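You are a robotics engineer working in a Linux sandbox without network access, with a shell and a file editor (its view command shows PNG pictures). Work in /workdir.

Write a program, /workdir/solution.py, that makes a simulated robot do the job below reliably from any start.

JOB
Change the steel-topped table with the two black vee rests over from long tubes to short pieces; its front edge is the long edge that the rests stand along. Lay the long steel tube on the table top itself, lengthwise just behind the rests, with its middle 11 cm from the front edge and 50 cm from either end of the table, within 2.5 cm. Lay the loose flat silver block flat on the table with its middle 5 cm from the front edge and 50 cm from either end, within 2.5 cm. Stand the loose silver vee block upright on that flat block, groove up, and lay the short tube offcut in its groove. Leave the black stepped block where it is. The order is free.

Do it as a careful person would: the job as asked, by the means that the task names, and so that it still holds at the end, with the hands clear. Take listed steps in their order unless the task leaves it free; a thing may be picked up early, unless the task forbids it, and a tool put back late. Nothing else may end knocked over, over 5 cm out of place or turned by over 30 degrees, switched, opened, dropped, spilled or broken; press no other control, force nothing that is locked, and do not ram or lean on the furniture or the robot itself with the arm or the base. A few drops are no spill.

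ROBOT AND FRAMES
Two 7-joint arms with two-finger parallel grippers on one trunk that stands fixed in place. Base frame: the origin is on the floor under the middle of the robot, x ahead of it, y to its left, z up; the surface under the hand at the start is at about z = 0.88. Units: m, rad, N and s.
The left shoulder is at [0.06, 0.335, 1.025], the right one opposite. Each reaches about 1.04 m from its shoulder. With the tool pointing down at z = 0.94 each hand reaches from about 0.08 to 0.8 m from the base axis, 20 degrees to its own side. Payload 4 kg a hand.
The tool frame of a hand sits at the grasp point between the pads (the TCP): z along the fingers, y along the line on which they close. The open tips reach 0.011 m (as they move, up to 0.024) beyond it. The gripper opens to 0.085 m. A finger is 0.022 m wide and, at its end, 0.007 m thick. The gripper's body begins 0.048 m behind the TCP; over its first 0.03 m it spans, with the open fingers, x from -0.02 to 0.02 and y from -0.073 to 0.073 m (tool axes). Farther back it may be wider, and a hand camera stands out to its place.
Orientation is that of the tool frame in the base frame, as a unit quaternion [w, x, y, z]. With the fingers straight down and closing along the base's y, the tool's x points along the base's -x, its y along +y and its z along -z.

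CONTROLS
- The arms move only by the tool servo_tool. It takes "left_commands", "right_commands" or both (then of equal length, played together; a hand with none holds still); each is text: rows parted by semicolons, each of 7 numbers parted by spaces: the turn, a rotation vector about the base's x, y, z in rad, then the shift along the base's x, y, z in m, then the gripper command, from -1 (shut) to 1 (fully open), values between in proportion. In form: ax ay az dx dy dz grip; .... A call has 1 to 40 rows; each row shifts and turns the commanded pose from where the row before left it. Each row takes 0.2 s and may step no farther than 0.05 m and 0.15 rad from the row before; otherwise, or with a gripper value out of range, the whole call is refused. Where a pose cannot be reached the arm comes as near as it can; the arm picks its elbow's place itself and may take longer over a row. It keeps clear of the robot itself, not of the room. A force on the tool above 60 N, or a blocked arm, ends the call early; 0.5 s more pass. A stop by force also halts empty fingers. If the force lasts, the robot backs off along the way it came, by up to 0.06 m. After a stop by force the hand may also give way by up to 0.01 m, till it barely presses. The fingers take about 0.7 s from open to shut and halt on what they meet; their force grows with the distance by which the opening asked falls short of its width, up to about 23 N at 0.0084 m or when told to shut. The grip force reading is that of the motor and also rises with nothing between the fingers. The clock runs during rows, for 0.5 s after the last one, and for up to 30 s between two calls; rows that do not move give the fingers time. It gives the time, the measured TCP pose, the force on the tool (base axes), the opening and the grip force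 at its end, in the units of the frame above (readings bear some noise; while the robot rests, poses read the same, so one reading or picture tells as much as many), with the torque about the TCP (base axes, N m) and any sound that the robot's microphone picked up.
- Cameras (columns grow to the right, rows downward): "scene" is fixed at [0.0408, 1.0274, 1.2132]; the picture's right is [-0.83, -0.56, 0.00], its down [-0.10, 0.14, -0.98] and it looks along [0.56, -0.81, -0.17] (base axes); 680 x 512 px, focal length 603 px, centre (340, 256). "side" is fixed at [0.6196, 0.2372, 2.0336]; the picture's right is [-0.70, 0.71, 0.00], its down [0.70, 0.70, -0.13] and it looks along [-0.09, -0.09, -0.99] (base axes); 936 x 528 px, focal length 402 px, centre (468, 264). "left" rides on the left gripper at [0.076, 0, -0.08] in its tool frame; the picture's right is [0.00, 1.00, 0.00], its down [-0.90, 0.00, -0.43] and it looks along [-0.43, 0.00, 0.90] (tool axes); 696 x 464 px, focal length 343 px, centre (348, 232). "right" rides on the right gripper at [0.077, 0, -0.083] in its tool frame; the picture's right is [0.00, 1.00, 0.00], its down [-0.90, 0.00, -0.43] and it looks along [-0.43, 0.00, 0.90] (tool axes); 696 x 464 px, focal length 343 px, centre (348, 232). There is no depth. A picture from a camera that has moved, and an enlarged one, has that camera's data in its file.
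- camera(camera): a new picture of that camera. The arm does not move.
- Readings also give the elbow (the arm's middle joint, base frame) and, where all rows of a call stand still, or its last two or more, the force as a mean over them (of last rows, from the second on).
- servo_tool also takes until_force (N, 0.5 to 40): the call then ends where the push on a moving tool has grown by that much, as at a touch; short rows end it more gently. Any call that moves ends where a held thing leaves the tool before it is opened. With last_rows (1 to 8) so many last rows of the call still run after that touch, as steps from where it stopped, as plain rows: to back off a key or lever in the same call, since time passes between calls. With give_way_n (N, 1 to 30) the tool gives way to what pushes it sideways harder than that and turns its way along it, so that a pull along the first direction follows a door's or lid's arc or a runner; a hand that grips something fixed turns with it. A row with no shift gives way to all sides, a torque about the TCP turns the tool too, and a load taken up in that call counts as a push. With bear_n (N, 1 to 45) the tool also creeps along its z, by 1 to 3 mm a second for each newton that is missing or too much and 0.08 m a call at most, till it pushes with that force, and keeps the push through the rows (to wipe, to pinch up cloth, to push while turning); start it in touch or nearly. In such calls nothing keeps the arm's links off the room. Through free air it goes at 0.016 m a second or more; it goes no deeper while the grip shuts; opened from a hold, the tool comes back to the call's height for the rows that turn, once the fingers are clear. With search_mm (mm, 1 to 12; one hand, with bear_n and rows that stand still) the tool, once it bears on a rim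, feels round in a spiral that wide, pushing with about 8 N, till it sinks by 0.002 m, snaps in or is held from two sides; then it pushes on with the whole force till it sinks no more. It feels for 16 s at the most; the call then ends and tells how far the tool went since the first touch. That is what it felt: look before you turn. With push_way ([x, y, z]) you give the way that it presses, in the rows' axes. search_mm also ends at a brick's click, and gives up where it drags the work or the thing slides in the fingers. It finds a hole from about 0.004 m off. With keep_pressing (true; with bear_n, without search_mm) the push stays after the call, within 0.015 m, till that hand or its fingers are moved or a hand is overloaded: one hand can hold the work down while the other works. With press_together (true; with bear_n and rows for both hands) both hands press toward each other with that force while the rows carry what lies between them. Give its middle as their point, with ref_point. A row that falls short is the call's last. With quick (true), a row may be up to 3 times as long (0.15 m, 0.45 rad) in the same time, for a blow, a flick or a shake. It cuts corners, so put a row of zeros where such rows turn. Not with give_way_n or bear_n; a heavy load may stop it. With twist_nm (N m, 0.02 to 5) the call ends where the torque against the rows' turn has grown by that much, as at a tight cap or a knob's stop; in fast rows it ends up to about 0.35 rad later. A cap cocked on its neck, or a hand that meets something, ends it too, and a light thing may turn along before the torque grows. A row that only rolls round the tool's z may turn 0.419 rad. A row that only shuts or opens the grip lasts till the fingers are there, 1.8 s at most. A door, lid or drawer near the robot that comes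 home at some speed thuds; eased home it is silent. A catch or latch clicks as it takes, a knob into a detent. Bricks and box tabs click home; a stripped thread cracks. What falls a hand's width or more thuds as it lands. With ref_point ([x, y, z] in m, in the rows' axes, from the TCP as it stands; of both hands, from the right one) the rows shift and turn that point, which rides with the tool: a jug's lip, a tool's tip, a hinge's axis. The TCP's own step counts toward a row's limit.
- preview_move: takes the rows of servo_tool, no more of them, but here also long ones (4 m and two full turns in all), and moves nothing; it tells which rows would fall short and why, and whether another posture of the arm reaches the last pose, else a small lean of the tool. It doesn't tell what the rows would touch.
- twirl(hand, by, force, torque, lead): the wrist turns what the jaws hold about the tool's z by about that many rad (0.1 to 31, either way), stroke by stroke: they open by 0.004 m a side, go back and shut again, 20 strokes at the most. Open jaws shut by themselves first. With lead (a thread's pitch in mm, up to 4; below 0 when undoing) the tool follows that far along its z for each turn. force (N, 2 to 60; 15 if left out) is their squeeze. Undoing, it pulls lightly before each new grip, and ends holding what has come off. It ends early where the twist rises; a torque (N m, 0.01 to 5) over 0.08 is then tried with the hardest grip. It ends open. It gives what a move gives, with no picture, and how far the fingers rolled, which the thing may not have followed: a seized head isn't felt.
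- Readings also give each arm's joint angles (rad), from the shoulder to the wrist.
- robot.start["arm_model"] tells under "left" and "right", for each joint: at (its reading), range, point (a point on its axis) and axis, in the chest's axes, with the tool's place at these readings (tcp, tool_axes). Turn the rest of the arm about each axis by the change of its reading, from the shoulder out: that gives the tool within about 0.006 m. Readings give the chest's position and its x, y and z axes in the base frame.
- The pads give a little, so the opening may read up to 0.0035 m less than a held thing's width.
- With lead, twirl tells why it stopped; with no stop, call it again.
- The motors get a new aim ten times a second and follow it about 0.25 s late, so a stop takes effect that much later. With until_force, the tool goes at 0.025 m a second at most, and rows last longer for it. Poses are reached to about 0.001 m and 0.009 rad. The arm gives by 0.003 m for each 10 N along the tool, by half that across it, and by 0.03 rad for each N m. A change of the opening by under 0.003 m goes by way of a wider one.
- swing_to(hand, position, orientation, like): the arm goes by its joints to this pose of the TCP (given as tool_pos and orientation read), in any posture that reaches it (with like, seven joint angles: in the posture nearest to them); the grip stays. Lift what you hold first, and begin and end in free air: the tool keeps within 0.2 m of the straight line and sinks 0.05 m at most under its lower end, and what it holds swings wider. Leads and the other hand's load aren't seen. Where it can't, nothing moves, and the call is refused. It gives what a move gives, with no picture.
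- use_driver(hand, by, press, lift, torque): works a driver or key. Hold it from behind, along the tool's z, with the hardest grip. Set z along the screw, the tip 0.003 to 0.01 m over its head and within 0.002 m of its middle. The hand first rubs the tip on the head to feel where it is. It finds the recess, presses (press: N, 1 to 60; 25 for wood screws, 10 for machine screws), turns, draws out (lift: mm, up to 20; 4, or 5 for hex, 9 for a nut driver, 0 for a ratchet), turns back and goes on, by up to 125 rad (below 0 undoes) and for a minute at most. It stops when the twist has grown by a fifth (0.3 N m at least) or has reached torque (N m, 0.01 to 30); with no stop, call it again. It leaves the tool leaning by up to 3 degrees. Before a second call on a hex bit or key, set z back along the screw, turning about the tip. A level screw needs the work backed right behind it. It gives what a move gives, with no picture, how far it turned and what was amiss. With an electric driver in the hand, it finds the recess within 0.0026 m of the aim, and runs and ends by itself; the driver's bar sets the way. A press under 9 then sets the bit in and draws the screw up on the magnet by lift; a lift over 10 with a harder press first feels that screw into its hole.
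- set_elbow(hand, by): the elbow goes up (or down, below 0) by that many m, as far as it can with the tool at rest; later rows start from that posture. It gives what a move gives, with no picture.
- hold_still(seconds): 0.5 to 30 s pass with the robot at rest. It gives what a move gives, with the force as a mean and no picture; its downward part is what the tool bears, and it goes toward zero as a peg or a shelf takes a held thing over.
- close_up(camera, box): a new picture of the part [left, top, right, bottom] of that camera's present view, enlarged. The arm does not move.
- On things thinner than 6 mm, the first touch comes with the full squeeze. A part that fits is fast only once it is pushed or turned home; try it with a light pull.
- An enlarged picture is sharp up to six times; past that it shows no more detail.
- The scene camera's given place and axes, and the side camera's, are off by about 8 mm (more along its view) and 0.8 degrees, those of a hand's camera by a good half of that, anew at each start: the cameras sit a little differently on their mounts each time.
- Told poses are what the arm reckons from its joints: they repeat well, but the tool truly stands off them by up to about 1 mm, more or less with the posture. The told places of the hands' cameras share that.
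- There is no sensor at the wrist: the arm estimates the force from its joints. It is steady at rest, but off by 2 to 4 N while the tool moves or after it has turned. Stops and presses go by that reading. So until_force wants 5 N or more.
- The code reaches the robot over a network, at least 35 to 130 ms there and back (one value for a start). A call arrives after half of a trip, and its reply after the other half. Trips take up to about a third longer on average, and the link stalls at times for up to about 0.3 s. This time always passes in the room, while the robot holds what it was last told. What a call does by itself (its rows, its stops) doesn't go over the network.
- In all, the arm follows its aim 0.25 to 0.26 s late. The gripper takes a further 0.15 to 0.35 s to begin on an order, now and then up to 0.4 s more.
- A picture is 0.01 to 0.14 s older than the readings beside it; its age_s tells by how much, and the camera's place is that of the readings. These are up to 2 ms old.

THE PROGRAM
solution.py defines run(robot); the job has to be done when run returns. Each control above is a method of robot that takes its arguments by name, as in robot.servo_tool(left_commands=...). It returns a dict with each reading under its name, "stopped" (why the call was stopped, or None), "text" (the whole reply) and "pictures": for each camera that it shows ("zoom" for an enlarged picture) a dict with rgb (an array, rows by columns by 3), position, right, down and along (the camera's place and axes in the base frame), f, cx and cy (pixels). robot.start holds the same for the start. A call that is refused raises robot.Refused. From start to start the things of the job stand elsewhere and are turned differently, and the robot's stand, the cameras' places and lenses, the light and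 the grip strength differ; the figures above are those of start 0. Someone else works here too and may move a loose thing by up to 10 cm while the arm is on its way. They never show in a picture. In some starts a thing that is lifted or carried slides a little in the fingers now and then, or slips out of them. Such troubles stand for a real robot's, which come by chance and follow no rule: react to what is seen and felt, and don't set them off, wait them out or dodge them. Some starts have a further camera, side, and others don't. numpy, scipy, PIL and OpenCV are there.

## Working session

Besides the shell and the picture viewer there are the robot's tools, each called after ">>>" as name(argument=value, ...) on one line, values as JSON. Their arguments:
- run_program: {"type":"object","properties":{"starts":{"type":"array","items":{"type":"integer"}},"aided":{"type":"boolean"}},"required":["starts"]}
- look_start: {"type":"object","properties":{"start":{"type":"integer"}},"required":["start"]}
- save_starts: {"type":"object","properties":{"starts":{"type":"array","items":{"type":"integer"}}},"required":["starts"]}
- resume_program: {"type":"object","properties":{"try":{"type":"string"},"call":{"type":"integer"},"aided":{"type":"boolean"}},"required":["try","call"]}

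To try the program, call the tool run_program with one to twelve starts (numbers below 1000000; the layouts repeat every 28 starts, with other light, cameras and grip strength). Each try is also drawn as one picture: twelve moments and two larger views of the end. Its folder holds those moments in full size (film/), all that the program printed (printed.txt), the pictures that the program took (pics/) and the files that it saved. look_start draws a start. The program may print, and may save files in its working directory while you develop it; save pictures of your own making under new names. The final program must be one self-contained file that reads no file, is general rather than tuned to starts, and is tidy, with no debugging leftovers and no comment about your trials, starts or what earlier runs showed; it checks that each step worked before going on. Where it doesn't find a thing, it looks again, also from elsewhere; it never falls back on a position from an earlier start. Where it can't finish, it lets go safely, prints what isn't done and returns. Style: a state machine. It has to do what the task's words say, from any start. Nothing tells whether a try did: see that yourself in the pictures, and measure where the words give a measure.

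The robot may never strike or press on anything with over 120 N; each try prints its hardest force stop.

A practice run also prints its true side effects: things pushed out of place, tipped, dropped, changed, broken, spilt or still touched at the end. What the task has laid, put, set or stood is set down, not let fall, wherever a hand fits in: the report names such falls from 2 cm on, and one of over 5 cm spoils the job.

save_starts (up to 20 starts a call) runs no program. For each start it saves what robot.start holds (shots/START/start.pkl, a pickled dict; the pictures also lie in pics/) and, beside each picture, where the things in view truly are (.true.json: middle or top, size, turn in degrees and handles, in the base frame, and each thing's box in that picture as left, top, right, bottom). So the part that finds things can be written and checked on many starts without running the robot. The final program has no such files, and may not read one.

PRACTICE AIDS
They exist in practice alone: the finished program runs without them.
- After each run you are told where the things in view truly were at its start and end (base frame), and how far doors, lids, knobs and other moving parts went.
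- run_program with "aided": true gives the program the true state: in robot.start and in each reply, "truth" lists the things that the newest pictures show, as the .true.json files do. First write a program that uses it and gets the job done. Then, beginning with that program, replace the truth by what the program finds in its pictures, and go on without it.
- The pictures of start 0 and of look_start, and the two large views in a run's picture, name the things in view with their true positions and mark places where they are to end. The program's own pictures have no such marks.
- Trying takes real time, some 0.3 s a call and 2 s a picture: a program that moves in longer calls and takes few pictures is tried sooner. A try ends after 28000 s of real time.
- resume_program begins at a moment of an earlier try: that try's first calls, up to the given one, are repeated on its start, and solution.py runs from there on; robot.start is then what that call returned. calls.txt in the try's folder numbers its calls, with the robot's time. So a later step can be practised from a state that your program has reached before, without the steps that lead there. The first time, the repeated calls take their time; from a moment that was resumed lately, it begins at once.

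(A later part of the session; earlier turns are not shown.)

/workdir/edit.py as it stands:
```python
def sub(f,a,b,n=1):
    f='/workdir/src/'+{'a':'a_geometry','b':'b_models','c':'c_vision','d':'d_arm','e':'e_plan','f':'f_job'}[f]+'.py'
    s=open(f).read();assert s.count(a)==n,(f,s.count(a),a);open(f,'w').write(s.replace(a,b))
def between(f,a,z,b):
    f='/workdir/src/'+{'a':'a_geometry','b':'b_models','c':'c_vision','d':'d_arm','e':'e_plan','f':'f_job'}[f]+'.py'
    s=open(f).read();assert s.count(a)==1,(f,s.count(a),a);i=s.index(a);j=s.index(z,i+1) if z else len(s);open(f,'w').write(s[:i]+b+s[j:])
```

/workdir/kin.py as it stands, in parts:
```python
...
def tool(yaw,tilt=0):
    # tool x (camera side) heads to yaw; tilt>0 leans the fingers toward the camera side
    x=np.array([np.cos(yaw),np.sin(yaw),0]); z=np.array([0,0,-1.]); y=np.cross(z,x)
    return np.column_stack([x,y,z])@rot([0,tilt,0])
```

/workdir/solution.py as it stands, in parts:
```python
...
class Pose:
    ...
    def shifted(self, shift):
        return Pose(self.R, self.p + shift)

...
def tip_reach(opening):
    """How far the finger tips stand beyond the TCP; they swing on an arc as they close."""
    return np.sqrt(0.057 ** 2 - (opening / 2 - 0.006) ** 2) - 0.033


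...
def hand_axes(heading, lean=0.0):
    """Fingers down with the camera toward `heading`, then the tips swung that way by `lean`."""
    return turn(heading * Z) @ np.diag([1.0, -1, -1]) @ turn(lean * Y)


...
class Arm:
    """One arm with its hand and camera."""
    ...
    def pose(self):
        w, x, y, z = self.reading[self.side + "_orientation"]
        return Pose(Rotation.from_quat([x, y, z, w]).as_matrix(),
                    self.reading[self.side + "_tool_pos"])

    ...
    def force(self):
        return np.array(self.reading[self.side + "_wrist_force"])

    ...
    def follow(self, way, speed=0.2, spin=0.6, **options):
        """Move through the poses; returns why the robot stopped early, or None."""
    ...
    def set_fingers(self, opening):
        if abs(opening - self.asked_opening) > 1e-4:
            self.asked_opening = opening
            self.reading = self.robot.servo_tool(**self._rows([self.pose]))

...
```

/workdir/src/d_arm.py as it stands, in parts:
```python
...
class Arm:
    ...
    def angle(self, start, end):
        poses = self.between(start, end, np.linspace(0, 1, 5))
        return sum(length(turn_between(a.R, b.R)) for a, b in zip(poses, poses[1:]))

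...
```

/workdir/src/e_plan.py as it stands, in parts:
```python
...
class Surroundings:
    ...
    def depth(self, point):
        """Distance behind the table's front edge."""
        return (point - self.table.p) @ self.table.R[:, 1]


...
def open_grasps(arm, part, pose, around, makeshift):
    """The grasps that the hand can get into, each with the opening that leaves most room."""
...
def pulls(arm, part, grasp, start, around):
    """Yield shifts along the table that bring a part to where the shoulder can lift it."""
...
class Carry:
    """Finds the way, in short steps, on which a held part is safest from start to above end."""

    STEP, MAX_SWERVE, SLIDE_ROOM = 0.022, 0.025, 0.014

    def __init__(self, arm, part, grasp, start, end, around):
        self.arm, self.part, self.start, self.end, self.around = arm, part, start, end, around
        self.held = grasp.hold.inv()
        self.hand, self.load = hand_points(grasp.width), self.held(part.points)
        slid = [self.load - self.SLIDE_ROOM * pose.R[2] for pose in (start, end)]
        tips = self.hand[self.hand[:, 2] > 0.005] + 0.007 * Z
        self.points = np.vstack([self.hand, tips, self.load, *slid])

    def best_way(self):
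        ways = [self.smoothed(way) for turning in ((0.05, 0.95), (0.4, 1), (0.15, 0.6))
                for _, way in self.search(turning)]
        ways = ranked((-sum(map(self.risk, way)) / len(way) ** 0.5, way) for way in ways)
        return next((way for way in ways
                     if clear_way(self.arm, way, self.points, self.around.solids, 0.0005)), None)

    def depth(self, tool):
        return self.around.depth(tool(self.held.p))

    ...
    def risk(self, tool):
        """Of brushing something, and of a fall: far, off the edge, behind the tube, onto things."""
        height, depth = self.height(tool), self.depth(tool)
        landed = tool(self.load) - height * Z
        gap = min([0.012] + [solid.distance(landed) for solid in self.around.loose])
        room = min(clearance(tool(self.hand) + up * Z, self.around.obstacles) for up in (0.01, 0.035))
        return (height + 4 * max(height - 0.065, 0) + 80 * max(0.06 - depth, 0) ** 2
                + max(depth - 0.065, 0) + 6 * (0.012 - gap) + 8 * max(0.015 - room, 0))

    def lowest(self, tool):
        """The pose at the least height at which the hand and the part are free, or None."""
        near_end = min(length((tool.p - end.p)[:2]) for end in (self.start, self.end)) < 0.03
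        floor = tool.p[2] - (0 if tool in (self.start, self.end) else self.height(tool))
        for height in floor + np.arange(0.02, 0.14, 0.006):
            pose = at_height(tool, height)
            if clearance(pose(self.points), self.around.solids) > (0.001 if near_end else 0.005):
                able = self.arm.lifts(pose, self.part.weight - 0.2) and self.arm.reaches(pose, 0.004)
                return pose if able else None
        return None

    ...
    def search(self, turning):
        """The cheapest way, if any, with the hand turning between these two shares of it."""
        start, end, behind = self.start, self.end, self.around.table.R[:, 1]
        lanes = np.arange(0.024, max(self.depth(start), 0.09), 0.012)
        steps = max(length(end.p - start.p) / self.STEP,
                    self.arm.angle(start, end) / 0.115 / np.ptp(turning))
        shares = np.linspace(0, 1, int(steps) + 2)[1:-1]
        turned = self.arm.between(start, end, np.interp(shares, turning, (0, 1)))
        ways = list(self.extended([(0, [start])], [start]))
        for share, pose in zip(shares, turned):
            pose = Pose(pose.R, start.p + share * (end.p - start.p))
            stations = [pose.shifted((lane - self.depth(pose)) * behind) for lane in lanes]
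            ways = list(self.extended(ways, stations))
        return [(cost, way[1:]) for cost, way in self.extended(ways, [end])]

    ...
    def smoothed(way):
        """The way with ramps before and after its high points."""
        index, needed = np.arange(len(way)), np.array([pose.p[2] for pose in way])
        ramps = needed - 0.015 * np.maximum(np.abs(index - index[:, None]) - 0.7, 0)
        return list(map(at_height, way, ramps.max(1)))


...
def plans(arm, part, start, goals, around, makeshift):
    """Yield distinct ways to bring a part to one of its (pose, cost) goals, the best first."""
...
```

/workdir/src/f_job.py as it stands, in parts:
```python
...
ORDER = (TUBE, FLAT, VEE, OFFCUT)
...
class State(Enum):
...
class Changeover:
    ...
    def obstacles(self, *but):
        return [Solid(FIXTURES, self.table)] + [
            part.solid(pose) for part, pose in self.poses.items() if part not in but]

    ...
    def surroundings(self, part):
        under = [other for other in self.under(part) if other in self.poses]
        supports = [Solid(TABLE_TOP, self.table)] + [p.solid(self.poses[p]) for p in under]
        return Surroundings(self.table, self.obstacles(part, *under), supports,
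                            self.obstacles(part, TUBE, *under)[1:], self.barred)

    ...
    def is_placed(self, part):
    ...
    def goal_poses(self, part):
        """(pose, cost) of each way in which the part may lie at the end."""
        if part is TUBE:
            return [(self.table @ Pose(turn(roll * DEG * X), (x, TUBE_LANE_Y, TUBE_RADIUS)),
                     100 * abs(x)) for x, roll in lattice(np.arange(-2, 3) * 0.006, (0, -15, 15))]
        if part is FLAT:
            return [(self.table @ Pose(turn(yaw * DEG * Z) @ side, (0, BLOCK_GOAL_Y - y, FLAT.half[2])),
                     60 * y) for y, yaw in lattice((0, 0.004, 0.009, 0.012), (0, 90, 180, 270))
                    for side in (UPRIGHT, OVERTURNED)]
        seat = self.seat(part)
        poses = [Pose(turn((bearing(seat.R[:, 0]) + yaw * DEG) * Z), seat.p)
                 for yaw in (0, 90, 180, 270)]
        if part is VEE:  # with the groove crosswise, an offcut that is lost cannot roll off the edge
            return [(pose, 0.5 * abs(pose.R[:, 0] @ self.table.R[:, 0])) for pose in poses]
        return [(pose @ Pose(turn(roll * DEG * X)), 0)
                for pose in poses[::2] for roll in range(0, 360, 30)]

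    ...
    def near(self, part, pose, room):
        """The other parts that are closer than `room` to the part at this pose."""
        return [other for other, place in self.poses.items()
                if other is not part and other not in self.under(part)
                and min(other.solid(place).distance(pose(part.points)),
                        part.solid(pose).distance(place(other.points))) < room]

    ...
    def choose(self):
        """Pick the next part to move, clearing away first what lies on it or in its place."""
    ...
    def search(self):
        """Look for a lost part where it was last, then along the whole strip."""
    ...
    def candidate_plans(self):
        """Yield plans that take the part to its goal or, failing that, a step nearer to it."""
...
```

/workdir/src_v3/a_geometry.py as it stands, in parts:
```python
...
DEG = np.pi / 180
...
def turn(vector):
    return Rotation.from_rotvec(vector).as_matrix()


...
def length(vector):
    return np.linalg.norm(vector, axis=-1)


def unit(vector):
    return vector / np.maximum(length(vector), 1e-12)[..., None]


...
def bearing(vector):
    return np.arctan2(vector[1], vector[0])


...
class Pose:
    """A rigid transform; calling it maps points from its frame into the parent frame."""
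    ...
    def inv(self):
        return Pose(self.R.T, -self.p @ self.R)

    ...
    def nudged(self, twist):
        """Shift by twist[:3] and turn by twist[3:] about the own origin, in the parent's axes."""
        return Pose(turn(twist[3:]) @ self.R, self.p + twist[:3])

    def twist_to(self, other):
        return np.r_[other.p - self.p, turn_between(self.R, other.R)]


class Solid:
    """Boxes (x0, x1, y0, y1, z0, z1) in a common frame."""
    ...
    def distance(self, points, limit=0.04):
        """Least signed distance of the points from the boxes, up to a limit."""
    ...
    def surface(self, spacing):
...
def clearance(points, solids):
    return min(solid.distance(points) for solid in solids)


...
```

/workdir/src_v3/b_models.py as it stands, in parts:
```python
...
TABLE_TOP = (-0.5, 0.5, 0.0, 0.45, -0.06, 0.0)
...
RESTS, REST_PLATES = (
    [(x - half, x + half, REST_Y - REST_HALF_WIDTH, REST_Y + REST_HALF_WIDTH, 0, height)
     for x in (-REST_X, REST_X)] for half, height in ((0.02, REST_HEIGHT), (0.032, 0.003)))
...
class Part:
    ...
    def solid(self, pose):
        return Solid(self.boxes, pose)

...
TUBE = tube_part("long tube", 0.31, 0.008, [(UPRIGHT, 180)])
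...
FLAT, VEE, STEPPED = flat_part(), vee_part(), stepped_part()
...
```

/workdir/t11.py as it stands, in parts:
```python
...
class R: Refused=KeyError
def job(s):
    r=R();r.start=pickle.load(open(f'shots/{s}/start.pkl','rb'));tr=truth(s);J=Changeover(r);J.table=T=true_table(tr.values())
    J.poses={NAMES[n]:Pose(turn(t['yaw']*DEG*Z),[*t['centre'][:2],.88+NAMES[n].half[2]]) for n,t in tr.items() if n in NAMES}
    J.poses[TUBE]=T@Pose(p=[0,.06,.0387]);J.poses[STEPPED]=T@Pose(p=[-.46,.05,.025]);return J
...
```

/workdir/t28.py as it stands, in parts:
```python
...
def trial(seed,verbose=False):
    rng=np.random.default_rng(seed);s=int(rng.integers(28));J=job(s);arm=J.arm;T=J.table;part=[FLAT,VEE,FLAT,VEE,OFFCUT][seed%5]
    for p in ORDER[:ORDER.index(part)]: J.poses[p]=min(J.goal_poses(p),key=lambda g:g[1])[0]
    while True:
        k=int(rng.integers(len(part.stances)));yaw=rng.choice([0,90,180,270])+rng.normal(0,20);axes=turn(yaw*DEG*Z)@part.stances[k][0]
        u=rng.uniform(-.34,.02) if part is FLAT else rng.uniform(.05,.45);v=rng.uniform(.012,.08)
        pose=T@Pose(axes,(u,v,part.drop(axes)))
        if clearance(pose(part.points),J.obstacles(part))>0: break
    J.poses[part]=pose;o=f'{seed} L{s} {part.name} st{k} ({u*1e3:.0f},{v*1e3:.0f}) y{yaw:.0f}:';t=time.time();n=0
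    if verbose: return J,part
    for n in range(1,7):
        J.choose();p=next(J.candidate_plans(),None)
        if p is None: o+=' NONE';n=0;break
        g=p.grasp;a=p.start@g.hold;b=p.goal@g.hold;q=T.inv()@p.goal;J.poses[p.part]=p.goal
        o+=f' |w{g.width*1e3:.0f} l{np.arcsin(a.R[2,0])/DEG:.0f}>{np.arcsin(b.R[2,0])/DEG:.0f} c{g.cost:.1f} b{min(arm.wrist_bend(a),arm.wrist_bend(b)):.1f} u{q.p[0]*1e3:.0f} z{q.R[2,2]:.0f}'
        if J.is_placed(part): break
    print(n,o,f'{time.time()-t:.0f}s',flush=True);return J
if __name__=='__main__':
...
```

```bash
cd /workdir && export OMP_NUM_THREADS=1 && cat > t32.py <<'E'
from t11 import *
for s,u,v,y in eval(sys.argv[1]):
    J=job(s);arm=J.arm;T=J.table;part=FLAT;J.poses[TUBE]=T@Pose(p=(0,.0975,.0125));J.poses[FLAT]=st=T@Pose(turn(y*DEG*Z),(u/1e3,v/1e3,.0125));J.choose();around=J.surroundings(part)
    d=lambda a:f'l{np.arcsin(a.R[2,0])/DEG:.0f}y{bearing((T.inv()@a).R[:,0])/DEG:.0f}'
    print('==',s,u,v,y,'gap',round(clearance(st(part.points),around.obstacles)*1e3,1))
    for m in (0,1):
        print(m,*sorted({f'w{g.width*1e3:.0f}{d(st@g.hold)}'+'!'*(next(pulls(arm,part,g,st@g.hold,around),None) is None) for g in open_grasps(arm,part,st,around,m)}))
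    bw=Carry.best_way
    def f(c):
        w=bw(c);print(f'{d(c.start)}>{d(c.end)}@{T.inv()(c.end.p)[0]*1e3:.0f}:{int(bool(w))}{int(bool(c.lowest(c.start)))}{int(bool(c.lowest(c.end)))}',end=' ');return w
    Carry.best_way=f
    next(plans(arm,part,st,J.goals,around,False),None);print()
    Carry.best_way=bw
E
python t32.py "[(4,-331,59,-128),(10,-320,49,-111),(16,-338,60,47),(19,-325,51,-115),(12,-321,63,152)]" | cut -c1-400
```

```text
== 4 -331 59 -128 gap -0.9
0
1

== 10 -320 49 -111 gap 0.1
0
1

== 16 -338 60 47 gap 0.4
0
1

== 19 -325 51 -115 gap 1.9
0
1

== 12 -321 63 152 gap 0.4
0
1
```

```bash
cd /workdir && for f in $(grep -l "left the tool" runs/*/log.txt); do echo == $f | cut -c1-22; grep -E "^STATE|^  #" $f | grep -B4 "left the tool" | grep -v "^--" | sed -E 's/ F \[.*\] w/ w/; s/\[[-0-9. ]+\] (stop.*)?$//; s/ +/ /g' | cut -c1-60 | tr '\n' ';'; echo; done
```

```text
== runs/008_start10/lo
 #51 servo 111.5 [-344.8 24.9 91.9] w 0.0851 0.0 ; #52 servo 116.9 [-384.2 38.7 21.8] w 0.0851 0.0 ; #53 servo 118.5 [-384.2 38.7 22.1] w 0.0752 33.5 ;STATE CARRY flat block; #54 servo 122.0 [-190.9 54.5 78.4] w 0.0 27.5 ;
== runs/012_start16/lo
 #87 servo 175.6 [438.9 35.9 30.6] w 0.05 24.4 ;STATE LIFT vee block; #88 servo 177.3 [438.4 36.2 52.5] w 0.05 24.8 ;STATE CARRY vee block; #89 servo 181.4 [183.9 55.7 114.7] w 0.0028 8.1 ;
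== runs/012_start21/lo
 #87 servo 192.3 [355.7 94. 30.4] w 0.05 42.4 ;STATE LIFT vee block; #88 servo 194.1 [355.7 93.6 49.5] w 0.05 42.5 ;STATE CARRY vee block; #89 servo 196.6 [305.8 55.1 97.5] w 0.0 27.1 ;
== runs/013_start25/lo
 #155 servo 241.0 [451.2 54.2 32.3] w 0.05 33.5 ;STATE LIFT vee block; #156 servo 242.5 [451.3 54.4 51.7] w 0.05 33.5 ;STATE CARRY vee block; #158 servo 245.2 [389.9 34.2 98. ] w 0.0 24.1 ;
== runs/013_start27/lo
 #119 servo 201.5 [304.7 25.6 100. ] w 0.0771 0.1 ; #120 servo 206.3 [305.2 25.6 28.4] w 0.0771 0.1 ; #121 servo 208.0 [305.6 24.9 28.7] w 0.055 22.8 ;STATE LIFT vee block; #122 servo 210.3 [305.4 25. 67.4] w 0.0 16.0 ;
== runs/014_start31/lo
 #130 servo 221.7 [389. 79.6 28.8] w 0.0502 21.3 ;STATE LIFT vee block; #131 servo 223.5 [389.7 79.9 68.2] w 0.0502 21.0 ;STATE CARRY vee block; #133 servo 226.4 [228.2 60.3 101.1] w 0.0 12.3 ;
== runs/015_start41/lo
 #238 servo 385.2 [324.3 54.6 29.5] w 0.0551 28.5 ;STATE LIFT vee block; #239 servo 386.9 [324.2 54.7 62.7] w 0.0551 28.6 ;STATE CARRY vee block; #241 servo 389.3 [194. 55.2 93.6] w 0.0 20.8 ;
== runs/016_start57/lo
 #90 servo 157.6 [358.9 106.7 29.1] w 0.0552 20.5 ;STATE LIFT vee block; #91 servo 159.6 [358.3 106.6 86. ] w 0.0552 20.7 ;STATE CARRY vee block; #93 servo 162.6 [221.5 53.3 93.6] w 0.0 16.7 ;
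```

```bash
cd /workdir && export OMP_NUM_THREADS=1 && cat > sim.py <<'E'
from t11 import *
def boxc(P,b):
    lo,hi=np.array(b,np.float32).reshape(3,2).T;d=np.concatenate([P-lo,hi-P],1);d[:,2]=1;k=d.argmin(1);return d.min(1),np.r_[-np.eye(3),np.eye(3)][k]
def contacts(P):
    out=[];u,v,z=P.T
    for b in [TABLE_TOP,(-.5,.5,.1505,.4,-.1,.019),(-.5,.5,.1605,.4,-.1,.08),(.418,.487,.105,.19,-.1,.019),(.427,.478,.117,.167,-.1,.15)]+[r[:4]+(-.1,r[5]) for r in RESTS+REST_PLATES]:
        i=np.flatnonzero((z<b[5])&(v>b[2])&(v<b[3])&(u>b[0])&(u<b[1])&(z>b[4]))
        if len(i):
            d,n=boxc(P[i],b)
            if b[5]==.04:
                g=(.021+abs(v[i]-.06)-z[i])*.707;m=g<d;d=np.where(m,g,d);n[m]=np.c_[0*g,-np.sign(v[i]-.06),0*g+1][m]*.707;i,d,n=i[d>0],d[d>0],n[d>0]
            out.append((i,d,n))
    r=np.hypot(v-.0975,z-.0125);i=np.flatnonzero((r<.0125)&(abs(u)<.31))
    d=.0125-r[i];n=unit(np.c_[0*d,v[i]-.0975,z[i]-.0125]);e=.31-abs(u[i]);m=e<d;d[m]=e[m];n[m]=np.outer(np.sign(u[i][m]),X);out.append((i,d,n))
    return [np.concatenate(x) for x in zip(*out)]
def drop(part,poses,vel,mu=.6,T=1.0,dt=4e-4):
    B=np.vstack([Solid([np.c_[-part.half,part.half].ravel()]).surface(.0085)]).astype(np.float32);K=len(B);N=len(poses);m=part.weight/9.81;h=part.half**2;I=m/3*(h.sum()-h)
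    p=np.array([x.p for x in poses]);R=np.array([x.R for x in poses]);v=np.array(vel,float);w=0*v
    for _ in range(int(T/dt)):
        r=(B@R.astype(np.float32).transpose(0,2,1));i,d,n=contacts((r+p[:,None].astype(np.float32)).reshape(-1,3));b=i//K;r=r.reshape(-1,3)[i]
        c=np.bincount(b,minlength=N)[b];pv=v[b]+np.cross(w[b],r);vn=(pv*n).sum(1);fn=np.maximum(4e4*d-330*vn,0)/c;vt=pv-vn[:,None]*n
        F=fn[:,None]*n-unit(vt)*np.minimum(mu*fn,450*length(vt)/c)[:,None];M=np.cross(r,F);S=lambda A:np.stack([np.bincount(b,A[:,k],N) for k in range(3)],1)
        v+=dt*(S(F)/m-9.81*Z);w+=dt*np.einsum('nij,nj->ni',R,np.einsum('nji,nj->ni',R,S(M))/I);p+=dt*v;R=turn(dt*w)@R
    return [Pose(a,b) for a,b in zip(R,p)]
def kind(q):
    z=q.R[2,2];return 'floor' if q.p[2]<0 else 'up' if z>.99 else 'over' if z<-.7 else 'side' if abs(z)<.1 else 'tilt'
def natural(layouts):
    out={FLAT:[],VEE:[]}
    for s in layouts:
        J=job(s);T=J.table
        while J.choose() is not State.INSPECT and not J.is_placed(VEE):
            p=next(J.candidate_plans())
            if p.part in out: out[p.part].append((s,[T.inv()@w@p.grasp.hold.inv() for w in p.way]))
            J.poses[p.part]=p.goal
    return {k.name:v for k,v in out.items()}
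def sample(ways,n,rng,speed=1):
    P=[]
    for s,W in ways:
        D=np.r_[0,np.cumsum(length(np.diff([w.p for w in W],axis=0)))]
        for d in (np.arange(n)+rng.uniform(size=n))/n*min(.26,D[-1]-.07):
            k=np.searchsorted(D,d)-1;tw=W[k].twist_to(W[k+1]);P.append((s,d,W[k].nudged(tw*(d-D[k])/(D[k+1]-D[k])+rng.normal(0,1,6)*([.002,.002,0]+[.03]*3)),tw[:3]/.2*speed))
    return P
if __name__=='__main__':
    tag=sys.argv[1];exec(sys.argv[2] if len(sys.argv)>2 else '');N=natural(range(28));res={}
    for part in (FLAT,VEE):
        P=sample(N[part.name],13,np.random.default_rng(0))
        for mu in (.35,.8):
            Q=drop(part,[x[2] for x in P],[x[3] for x in P],mu);res[part.name,mu]=(P,Q)
            print(tag,part.name,mu,*[dict(sorted(Counter(kind(q) for x,q in zip(P,Q) if (x[1]<.16)==e).items())) for e in (True,False)],flush=True)
    pickle.dump(res,open(f'cache/drop_{tag}.pkl','wb'))
E
time (python sim.py base >/tmp/a & python sim.py tube "
_s=Changeover.surroundings
def f(J,p):
    s=_s(J,p);s.loose=s.obstacles[1:];return s
Changeover.surroundings=f" > /tmp/b; wait); cat /tmp/a /tmp/b
```

```text
base flat block 0.35 {'floor': 12, 'over': 21, 'side': 5, 'tilt': 109, 'up': 77} {'floor': 22, 'over': 13, 'side': 7, 'tilt': 79, 'up': 19}
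base flat block 0.8 {'floor': 13, 'over': 19, 'side': 7, 'tilt': 113, 'up': 72} {'floor': 29, 'over': 8, 'side': 4, 'tilt': 86, 'up': 13}
base vee block 0.35 {'floor': 1, 'over': 1, 'side': 20, 'tilt': 21, 'up': 181} {'over': 7, 'side': 76, 'tilt': 16, 'up': 41}
base vee block 0.8 {'floor': 3, 'over': 1, 'side': 18, 'tilt': 28, 'up': 174} {'floor': 9, 'over': 10, 'side': 66, 'tilt': 25, 'up': 30}
tube flat block 0.35 {'floor': 32, 'over': 14, 'side': 11, 'tilt': 35, 'up': 132} {'floor': 23, 'over': 10, 'side': 10, 'tilt': 20, 'up': 77}
tube flat block 0.8 {'floor': 29, 'over': 7, 'side': 16, 'tilt': 41, 'up': 131} {'floor': 22, 'over': 6, 'side': 11, 'tilt': 25, 'up': 76}
tube vee block 0.35 {'floor': 3, 'side': 5, 'tilt': 7, 'up': 209} {'floor': 31, 'over': 2, 'side': 44, 'tilt': 9, 'up': 54}
tube vee block 0.8 {'floor': 5, 'side': 6, 'tilt': 12, 'up': 201} {'floor': 33, 'over': 7, 'side': 37, 'tilt': 11, 'up': 52}
real	4m33.256s
user	8m54.649s
sys	0m1.137s
```

```bash
cd /workdir && export OMP_NUM_THREADS=1 && cat > t33.py <<'E'
from sim import *
part=eval(sys.argv[1]);sg=-1 if part is FLAT else 1;rng=np.random.default_rng(0)
C=eval(sys.argv[2]);n=48;P=[];V=[]
for v,yaw,top,sp in C:
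    R=turn(yaw*DEG*Z);ex=np.abs(R[0])@part.half
    for u in np.linspace(.36,.13,n):
        h=max(.02,min(top,top-.68*(abs(u-.2)-.02-ex-.02)));ey=np.abs(R[1])@part.half
        if v+ey>.083 and u-ex<.32: h=max(h,top-.018)
        P.append(Pose(R,(sg*u,v,h+part.half[2])).nudged(rng.normal(0,1,6)*([.002,.002,0]+[.03]*3)));V.append((-sg*sp,0,0))
Q=drop(part,P,V,.55,T=.8)
for i,c in enumerate(C):
    k=Counter(map(kind,Q[i*n:i*n+n]));print(part.name[:4],c,*[f'{x} {k[x]}' for x in('floor','over','side','tilt')],'behind',sum(q.p[1]>.095 for q in Q[i*n:i*n+n]))
E
time (python t33.py FLAT "[(v,y,.062,.11) for y in (0,45,90) for v in (.04,.05,.06,.07,.08)]+[(.055,0,.05,.11),(.055,0,.062,.05),(.06,90,.05,.11)]" >/tmp/a & python t33.py VEE "[(v,y,.062,.11) for y in (0,45,90) for v in (.04,.05,.06,.07,.08)]+[(.055,0,.05,.11),(.055,0,.062,.05),(.06,90,.05,.11)]" > /tmp/b; wait); paste /tmp/a /tmp/b
```

```text
flat (0.04, 0, 0.062, 0.11) floor 4 over 4 side 0 tilt 13 behind 0	vee  (0.04, 0, 0.062, 0.11) floor 1 over 1 side 15 tilt 2 behind 0
flat (0.05, 0, 0.062, 0.11) floor 1 over 5 side 0 tilt 14 behind 0	vee  (0.05, 0, 0.062, 0.11) floor 0 over 2 side 16 tilt 1 behind 0
flat (0.06, 0, 0.062, 0.11) floor 0 over 7 side 0 tilt 13 behind 0	vee  (0.06, 0, 0.062, 0.11) floor 0 over 3 side 13 tilt 1 behind 0
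flat (0.07, 0, 0.062, 0.11) floor 0 over 0 side 2 tilt 39 behind 0	vee  (0.07, 0, 0.062, 0.11) floor 0 over 8 side 27 tilt 6 behind 0
flat (0.08, 0, 0.062, 0.11) floor 7 over 2 side 3 tilt 35 behind 2	vee  (0.08, 0, 0.062, 0.11) floor 0 over 4 side 32 tilt 8 behind 4
flat (0.04, 45, 0.062, 0.11) floor 9 over 1 side 5 tilt 10 behind 0	vee  (0.04, 45, 0.062, 0.11) floor 8 over 2 side 5 tilt 6 behind 0
flat (0.05, 45, 0.062, 0.11) floor 7 over 3 side 2 tilt 27 behind 0	vee  (0.05, 45, 0.062, 0.11) floor 6 over 0 side 9 tilt 3 behind 0
flat (0.06, 45, 0.062, 0.11) floor 6 over 3 side 3 tilt 28 behind 0	vee  (0.06, 45, 0.062, 0.11) floor 2 over 5 side 10 tilt 17 behind 0
flat (0.07, 45, 0.062, 0.11) floor 0 over 7 side 0 tilt 33 behind 0	vee  (0.07, 45, 0.062, 0.11) floor 6 over 3 side 16 tilt 14 behind 0
flat (0.08, 45, 0.062, 0.11) floor 1 over 1 side 1 tilt 42 behind 2	vee  (0.08, 45, 0.062, 0.11) floor 1 over 0 side 26 tilt 14 behind 3
flat (0.04, 90, 0.062, 0.11) floor 5 over 11 side 1 tilt 1 behind 0	vee  (0.04, 90, 0.062, 0.11) floor 2 over 0 side 15 tilt 1 behind 0
flat (0.05, 90, 0.062, 0.11) floor 0 over 11 side 0 tilt 7 behind 0	vee  (0.05, 90, 0.062, 0.11) floor 0 over 0 side 13 tilt 1 behind 0
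flat (0.06, 90, 0.062, 0.11) floor 0 over 13 side 0 tilt 27 behind 0	vee  (0.06, 90, 0.062, 0.11) floor 0 over 3 side 12 tilt 0 behind 0
flat (0.07, 90, 0.062, 0.11) floor 0 over 9 side 3 tilt 29 behind 0	vee  (0.07, 90, 0.062, 0.11) floor 0 over 9 side 19 tilt 10 behind 0
flat (0.08, 90, 0.062, 0.11) floor 0 over 3 side 0 tilt 41 behind 0	vee  (0.08, 90, 0.062, 0.11) floor 0 over 6 side 29 tilt 9 behind 0
flat (0.055, 0, 0.05, 0.11) floor 0 over 5 side 0 tilt 13 behind 0	vee  (0.055, 0, 0.05, 0.11) floor 1 over 2 side 12 tilt 0 behind 0
flat (0.055, 0, 0.062, 0.05) floor 0 over 9 side 0 tilt 11 behind 0	vee  (0.055, 0, 0.062, 0.05) floor 1 over 2 side 12 tilt 0 behind 0
flat (0.06, 90, 0.05, 0.11) floor 0 over 11 side 1 tilt 27 behind 0	vee  (0.06, 90, 0.05, 0.11) floor 0 over 3 side 10 tilt 0 behind 0
real	0m31.076s
user	0m54.062s
sys	0m3.294s
```

```bash
cd /workdir && export OMP_NUM_THREADS=1 && python - <<'E'
from edit import *
sub('e','''    STEP, MAX_SWERVE, SLIDE_ROOM = 0.022, 0.025, 0.014
''','''    STEP, TURN_STEP, MAX_SWERVE, SLIDE_ROOM, BEST_LANE = 0.022, 0.115, 0.025, 0.014, 0.054
    TURNING = ((0, 0.05), (0, 0.25), (0.15, 0.35), (0.15, 0.6), (0.05, 0.95), (0.7, 0.95))
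''')
sub('e','''        ways = [self.smoothed(way) for turning in ((0.05, 0.95), (0.4, 1), (0.15, 0.6))
                for _, way in self.search(turning)]
''','''        ways = [self.smoothed(way) for turning in self.TURNING for way in self.search(turning)]
''')
between('e','        """Of brushing something','    def lowest','''        """Of brushing something, and of a fall: far, askew, off the edge or onto other things."""
        load, height, aside = tool(self.load), self.height(tool), self.depth(tool) - self.BEST_LANE
        askew = np.ptp(self.around.depth(load)) - 2 * self.part.half[1]
        gap = min([0.012] + [solid.distance(load - height * Z) for solid in self.around.loose])
        room = min(clearance(tool(self.hand) + up * Z, self.around.obstacles) for up in (0.01, 0.035))
        return (height * (1 + 60 * abs(askew) * (not self.part.is_round) + 8000 * min(aside, 0) ** 2)
                + 4 * max(height - 0.065, 0) + max(aside, 0)
                + 6 * (0.012 - gap) + 8 * max(0.015 - room, 0))

''')
between('e','        lanes = np.arange','        turned = self','''        lanes = np.arange(self.BEST_LANE - 0.024, max(self.depth(start), 0.09), 0.012)
        stages = np.r_[0, turning, 1]
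        steps = np.diff(stages) * length(end.p - start.p) / self.STEP
        steps[1] = max(steps[1], self.arm.angle(start, end) / self.TURN_STEP)
        pace = np.linspace(0, steps.sum(), int(steps.sum()) + 2)[1:-1]
        shares = np.interp(pace, np.r_[0, steps.cumsum()], stages)
''')
sub('e','return [(cost, way[1:]) for cost, way in self.extended','return [way[1:] for _, way in self.extended')
sub('f','self.obstacles(part, TUBE, *under)[1:]','self.obstacles(part, *under)[1:]')
sub('f','''                     60 * y) for y, yaw''','''                     60 * y + 1.0 * (yaw % 180 > 0)) for y, yaw''')
s=open('sim.py').read()
s=s.replace("tag=sys.argv[1];exec(sys.argv[2] if len(sys.argv)>2 else '');N=natural(range(28))","tag=sys.argv[1];N=natural(range(int(tag[-1]),28,2))").replace("(.35,.8)","(.55,)").replace("sample(N[part.name],13","sample(N[part.name],26")
s=s.replace("    pickle.dump(res","    res['ways']=N;pickle.dump(res")
open('sim.py','w').write(s)
E
cat > t34.py <<'E'
from t11 import *
for n in ('flat block','vee block'):
  o=[]
  for s,W in sorted(sum([pickle.load(open(f'cache/drop_{sys.argv[1]}{i}.pkl','rb'))['ways'][n] for i in (0,1)],[]),key=lambda x:x[0]):
    f=lambda u:min(W,key=lambda w:abs(abs(w.p[0])-u));o.append(f'{s}:n{len(W)} '+'/'.join(f'{(bearing(f(u).R[:,0])/DEG+90)%180-90:.0f},{f(u).p[1]*1e3:.0f}' for u in (.3,.24,.16)))
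  print(*o,sep=' | ')
E
time (python sim.py sq0 >/tmp/a & python sim.py sq1 > /tmp/b; wait); cat /tmp/a /tmp/b; python t34.py sq
```

```text
sq0 flat block 0.55 {'over': 9, 'side': 2, 'tilt': 44, 'up': 169} {'floor': 2, 'over': 30, 'side': 2, 'tilt': 44, 'up': 62}
sq0 vee block 0.55 {'side': 9, 'tilt': 8, 'up': 207} {'floor': 1, 'over': 2, 'side': 54, 'tilt': 5, 'up': 78}
sq1 flat block 0.55 {'over': 20, 'side': 4, 'tilt': 45, 'up': 155} {'floor': 1, 'over': 29, 'tilt': 35, 'up': 75}
sq1 vee block 0.55 {'side': 1, 'tilt': 3, 'up': 220} {'over': 2, 'side': 50, 'tilt': 1, 'up': 87}
0:n29 0,42/0,54/0,54 | 1:n27 52,30/0,54/0,54 | 2:n24 38,30/0,54/0,54 | 3:n30 0,42/0,54/0,54 | 4:n22 21,42/0,54/0,54 | 5:n17 9,42/0,54/0,54 | 6:n22 22,42/0,54/0,54 | 7:n27 52,30/0,54/0,54 | 8:n17 14,42/0,54/0,54 | 9:n27 52,30/0,54/0,54 | 10:n24 32,30/0,54/0,54 | 11:n21 23,42/0,54/0,54 | 12:n29 0,42/0,54/0,54 | 13:n22 0,42/0,54/0,54 | 14:n19 0,42/0,54/0,54 | 15:n17 0,42/0,54/0,54 | 16:n21 17,42/0,54/0,54 | 17:n26 50,30/0,54/0,54 | 18:n30 0,30/0,54/0,54 | 19:n23 33,30/0,54/0,54 | 20:n25 0,42/0,54/0,54 | 21:n30 0,42/0,54/0,54 | 22:n30 0,42/0,54/0,54 | 23:n17 0,42/0,54/0,54 | 24:n18 0,42/0,54/0,54 | 25:n17 0,42/0,54/0,54 | 26:n24 33,30/0,54/0,54 | 27:n25 0,42/0,54/0,54
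0:n24 -90,42/-90,54/-90,54 | 1:n36 -90,42/-90,54/-90,54 | 2:n28 86,42/-90,54/-90,54 | 3:n32 -90,42/-90,54/-90,54 | 4:n18 -73,90/-77,90/-81,90 | 5:n31 90,42/90,54/90,54 | 6:n30 -90,54/-90,54/-90,54 | 7:n33 73,54/-90,54/-90,54 | 8:n31 -81,42/90,54/90,54 | 9:n22 -90,42/-90,54/-90,54 | 10:n31 64,42/90,54/90,42 | 11:n34 90,42/90,54/90,54 | 12:n22 0,54/0,54/0,54 | 13:n32 90,54/90,54/90,54 | 14:n21 15,54/32,54/55,54 | 15:n22 -90,42/-90,54/-90,54 | 16:n29 -90,54/-90,54/-90,54 | 17:n32 90,42/90,54/90,54 | 18:n22 90,54/90,54/90,54 | 19:n27 -3,54/-3,54/-3,54 | 20:n26 90,42/90,54/90,54 | 21:n29 90,42/90,54/90,54 | 22:n33 73,42/90,54/90,54 | 23:n32 90,54/90,54/90,54 | 24:n36 90,42/90,54/90,54 | 25:n25 90,54/90,54/90,54 | 26:n35 -90,42/-90,54/-90,54 | 27:n22 90,54/90,54/90,54
real	3m12.265s
user	6m15.979s
sys	0m0.627s
```

```bash
cd /workdir && export OMP_NUM_THREADS=1 && cat > t35.py <<'E'
from sim import *
def fallen(tag,part,i):
    P,Q=pickle.load(open(f'cache/drop_{tag}.pkl','rb'))[part.name,.55];J=job(P[i][0]);q=Q[i]
    for p in ORDER[:ORDER.index(part)]: J.poses[p]=min(J.goal_poses(p),key=lambda g:g[1])[0]
    J.poses[part]=J.table@q;return J,q,P[i][0]
if __name__=='__main__':
  for i in eval(sys.argv[3]):
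    part=eval(sys.argv[2]);J,q,s=fallen(sys.argv[1],part,i);arm=J.arm;T=J.table
    if kind(q)=='floor' or any(p is not TUBE for p in J.near(part,T@q,0)): continue
    o=f'{sys.argv[1]} {i} L{s} {kind(q)} {(q.p*1e3).round()} y{bearing(q.R[:,0])/DEG:.0f} n{q.R[:,2].round(2)}:';t=time.time()
    for n in range(1,5):
        J.choose();p=next(J.candidate_plans(),None)
        if p is None: o+=' NONE';n=0;break
        g=p.grasp;a=p.start@g.hold;b=p.goal@g.hold;q=T.inv()@p.goal;J.poses[p.part]=p.goal
        o+=f' |w{g.width*1e3:.0f} l{np.arcsin(a.R[2,0])/DEG:.0f}>{np.arcsin(b.R[2,0])/DEG:.0f} c{g.cost:.1f} u{q.p[0]*1e3:.0f}'
        if J.is_placed(part): break
    print(n,re.sub(' +',' ',o),f'{time.time()-t:.0f}s',flush=True)
E
(timeout 570 python t35.py sq0 FLAT "range(0,364,3)" >/tmp/a & timeout 570 python t35.py sq1 FLAT "range(0,364,3)" >/tmp/b; wait); cat /tmp/a /tmp/b | cut -c1 | sort | uniq -c; cat /tmp/a /tmp/b | grep "^[04]" | cut -c1-130 | head -40
```

```text
     24 0
    205 1
     10 2
      2 3
0 sq0 9 L0 up [-262. 49. 14.] y2 n[-0.04 -0.01 1. ]: NONE 2s
0 sq0 63 L4 up [-270. 55. 12.] y-177 n[-0. 0. 1.]: NONE 2s
0 sq0 90 L6 up [-259. 54. 14.] y-2 n[-0.04 -0. 1. ]: NONE 2s
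0 sq0 102 L6 up [-135. 50. 14.] y-1 n[ 0.04 -0. 1. ]: NONE 3s
0 sq0 141 L10 up [-262. 56. 14.] y-177 n[-0.04 0. 1. ]: NONE 2s
0 sq0 177 L12 up [-133. 54. 14.] y179 n[ 0.04 -0. 1. ]: NONE 3s
0 sq0 192 L14 up [-270. 45. 12.] y-177 n[-0. 0. 1.]: NONE 2s
0 sq0 219 L16 up [-271. 57. 12.] y-3 n[-0. -0. 1.]: NONE 2s
0 sq0 246 L18 up [-259. 57. 14.] y180 n[-0.04 -0. 1. ]: NONE 2s
0 sq0 294 L22 up [-270. 47. 12.] y-1 n[-0. -0. 1.]: NONE 2s
0 sq0 348 L26 up [-271. 53. 12.] y10 n[-0. 0. 1.]: NONE 2s
0 sq1 60 L5 up [-263. 57. 14.] y-176 n[-0.04 -0. 1. ]: NONE 2s
0 sq1 72 L5 up [-135. 52. 14.] y180 n[ 0.04 -0. 1. ]: NONE 3s
0 sq1 102 L7 up [-126. 51. 12.] y2 n[-0. 0. 1.]: NONE 3s
0 sq1 141 L11 up [-259. 53. 14.] y-177 n[-0.04 -0. 1. ]: NONE 2s
0 sq1 189 L15 up [-264. 55. 14.] y1 n[-0.04 -0. 1. ]: NONE 2s
0 sq1 222 L17 tilt [-241. 64. 33.] y28 n[-0.55 -0.25 0.8 ]: NONE 1s
0 sq1 231 L17 up [-130. 52. 14.] y4 n[ 0.03 -0.01 1. ]: NONE 3s
0 sq1 243 L19 up [-272. 50. 12.] y-167 n[-0. 0. 1.]: NONE 2s
0 sq1 258 L19 up [-134. 54. 14.] y-180 n[ 0.04 -0. 1. ]: NONE 3s
0 sq1 294 L23 up [-259. 49. 14.] y178 n[-0.04 -0. 1. ]: NONE 2s
0 sq1 306 L23 up [-136. 49. 14.] y179 n[ 0.04 -0. 1. ]: NONE 3s
0 sq1 321 L25 up [-259. 54. 14.] y2 n[-0.04 -0. 1. ]: NONE 2s
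0 sq1 348 L27 up [-260. 55. 14.] y179 n[-0.04 -0. 1. ]: NONE 2s
```

```bash
cd /workdir && grep -n -A6 "STATE RELEASE flat" runs/016_start68/log.txt | cut -c1-120; cat src/*.py > solution.py; cat >> solution.py <<'E'

def run(robot):
    arm=Arm(robot,'left');T=Pose(turn(-135*DEG*Z),[.608,.1704,.88])@Pose(p=[0,-.06,0])
    def where():
        t=[t for t in robot.camera(camera='left')['truth'] if t['name']=='setup block'][0];return T.inv()(t['centre']),t['yaw']
    arm.set_fingers(0)
    for N,d in ((10,(0,-.012,0)),(20,(.015,0,0)),(32,(-.015,0,0))):
        p,y=where();top=T@Pose(hand_axes(90*DEG),p+(0,0,.0125+tip_reach(0)))
        arm.follow([top.shifted(.01*Z)]);arm.follow([top.shifted(-.01*Z)],speed=.01,until_force=8)
        print('touch',(arm.pose.p-top.p).round(4),arm.force)
        arm.follow([arm.pose]*4,bear_n=N);print(arm.force)
        s=arm.follow([arm.pose.shifted(T.R@d)],speed=.015,bear_n=N);print(s,arm.force@T.R,((arm.pose.p-top.p)@T.R).round(4))
        arm.follow([arm.pose.shifted(.04*Z)]);q,y2=where();print(N,(q-p).round(4),y2-y)
E
```

```text
98:STATE RELEASE flat block
99-  #73 servo 125.5 [ 0.3 41.3 22.2] F [-1.6, 0.2, 0.3] w 0.0816 0.1 [-0.1  0.5 -0.3  1.8 -0.5  0.4  1.1] 
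100-  #74 servo 127.7 [ 0.5 -0.5 92.2] F [-2.9, 0.2, -0.2] w 0.0816 0.0 [-0.2  0.4 -0.3  1.8 -0.5  0.6  1.1] 
101-STATE CHECK flat block
102-  pic 17
103-sighting flat block [ 0.1 51.  12.5] yaw 0.4 tilt 0 0.88 1.0 TRUE [-0.2 51.3 11.6] -179.0 0
104-STATE CHOOSE flat block
```

>>> resume_program(try="016_start68", call=74, aided=true)

```text
start 68: the program ran to its end; ended at 158 s after 22 calls; force stops 0; side effects: none; picture: runs/018_start68/film.png
truly, at the start (base frame, m): long tube middle [0.608, 0.17, 0.919], turned -135.0 degrees; transfer table top [0.615, 0.163, 0.88], turned -135.0 degrees; setup block middle [0.882, 0.436, 0.892], turned 131.0 degrees; vee block middle [0.303, -0.151, 0.902], turned 36.0 degrees; tube offcut middle [0.334, -0.051, 0.892], turned -135.0 degrees
truly, at the end (base frame, m): long tube middle [0.635, 0.144, 0.892], turned -135.0 degrees; transfer table top [0.615, 0.163, 0.88], turned -135.0 degrees; setup block middle [0.606, 0.18, 0.892], turned 46.0 degrees; vee block middle [0.303, -0.151, 0.902], turned 36.0 degrees; tube offcut middle [0.334, -0.051, 0.892], turned -135.0 degrees
touch [ 0.0001 -0.0004  0.0011] [-0.5  0.1  1.2]
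[-3.1  0.7 11.1]
None [ 0.77781746  7.00035713 10.8       ] [ 0.0006 -0.0074  0.001 ]
10 [ 0.     -0.0057  0.    ] 0.0
touch [-0.0001  0.0003  0.0008] [0.9 0.7 1.7]
[-5.6  2.  20.6]
None [-7.28319985  1.06066017 18.6       ] [0.0091 0.0025 0.001 ]
20 [0.0085 0.0028 0.    ] -1.0
touch [-0.0003 -0.0005  0.0008] [-0.1  0.1  1.4]
[-9.3  3.4 32.5]
None [12.09152596 -3.46482323 32.4       ] [-0.0062  0.0046  0.0008]
32 [-0.0141  0.0028  0.    ] 1.0
```

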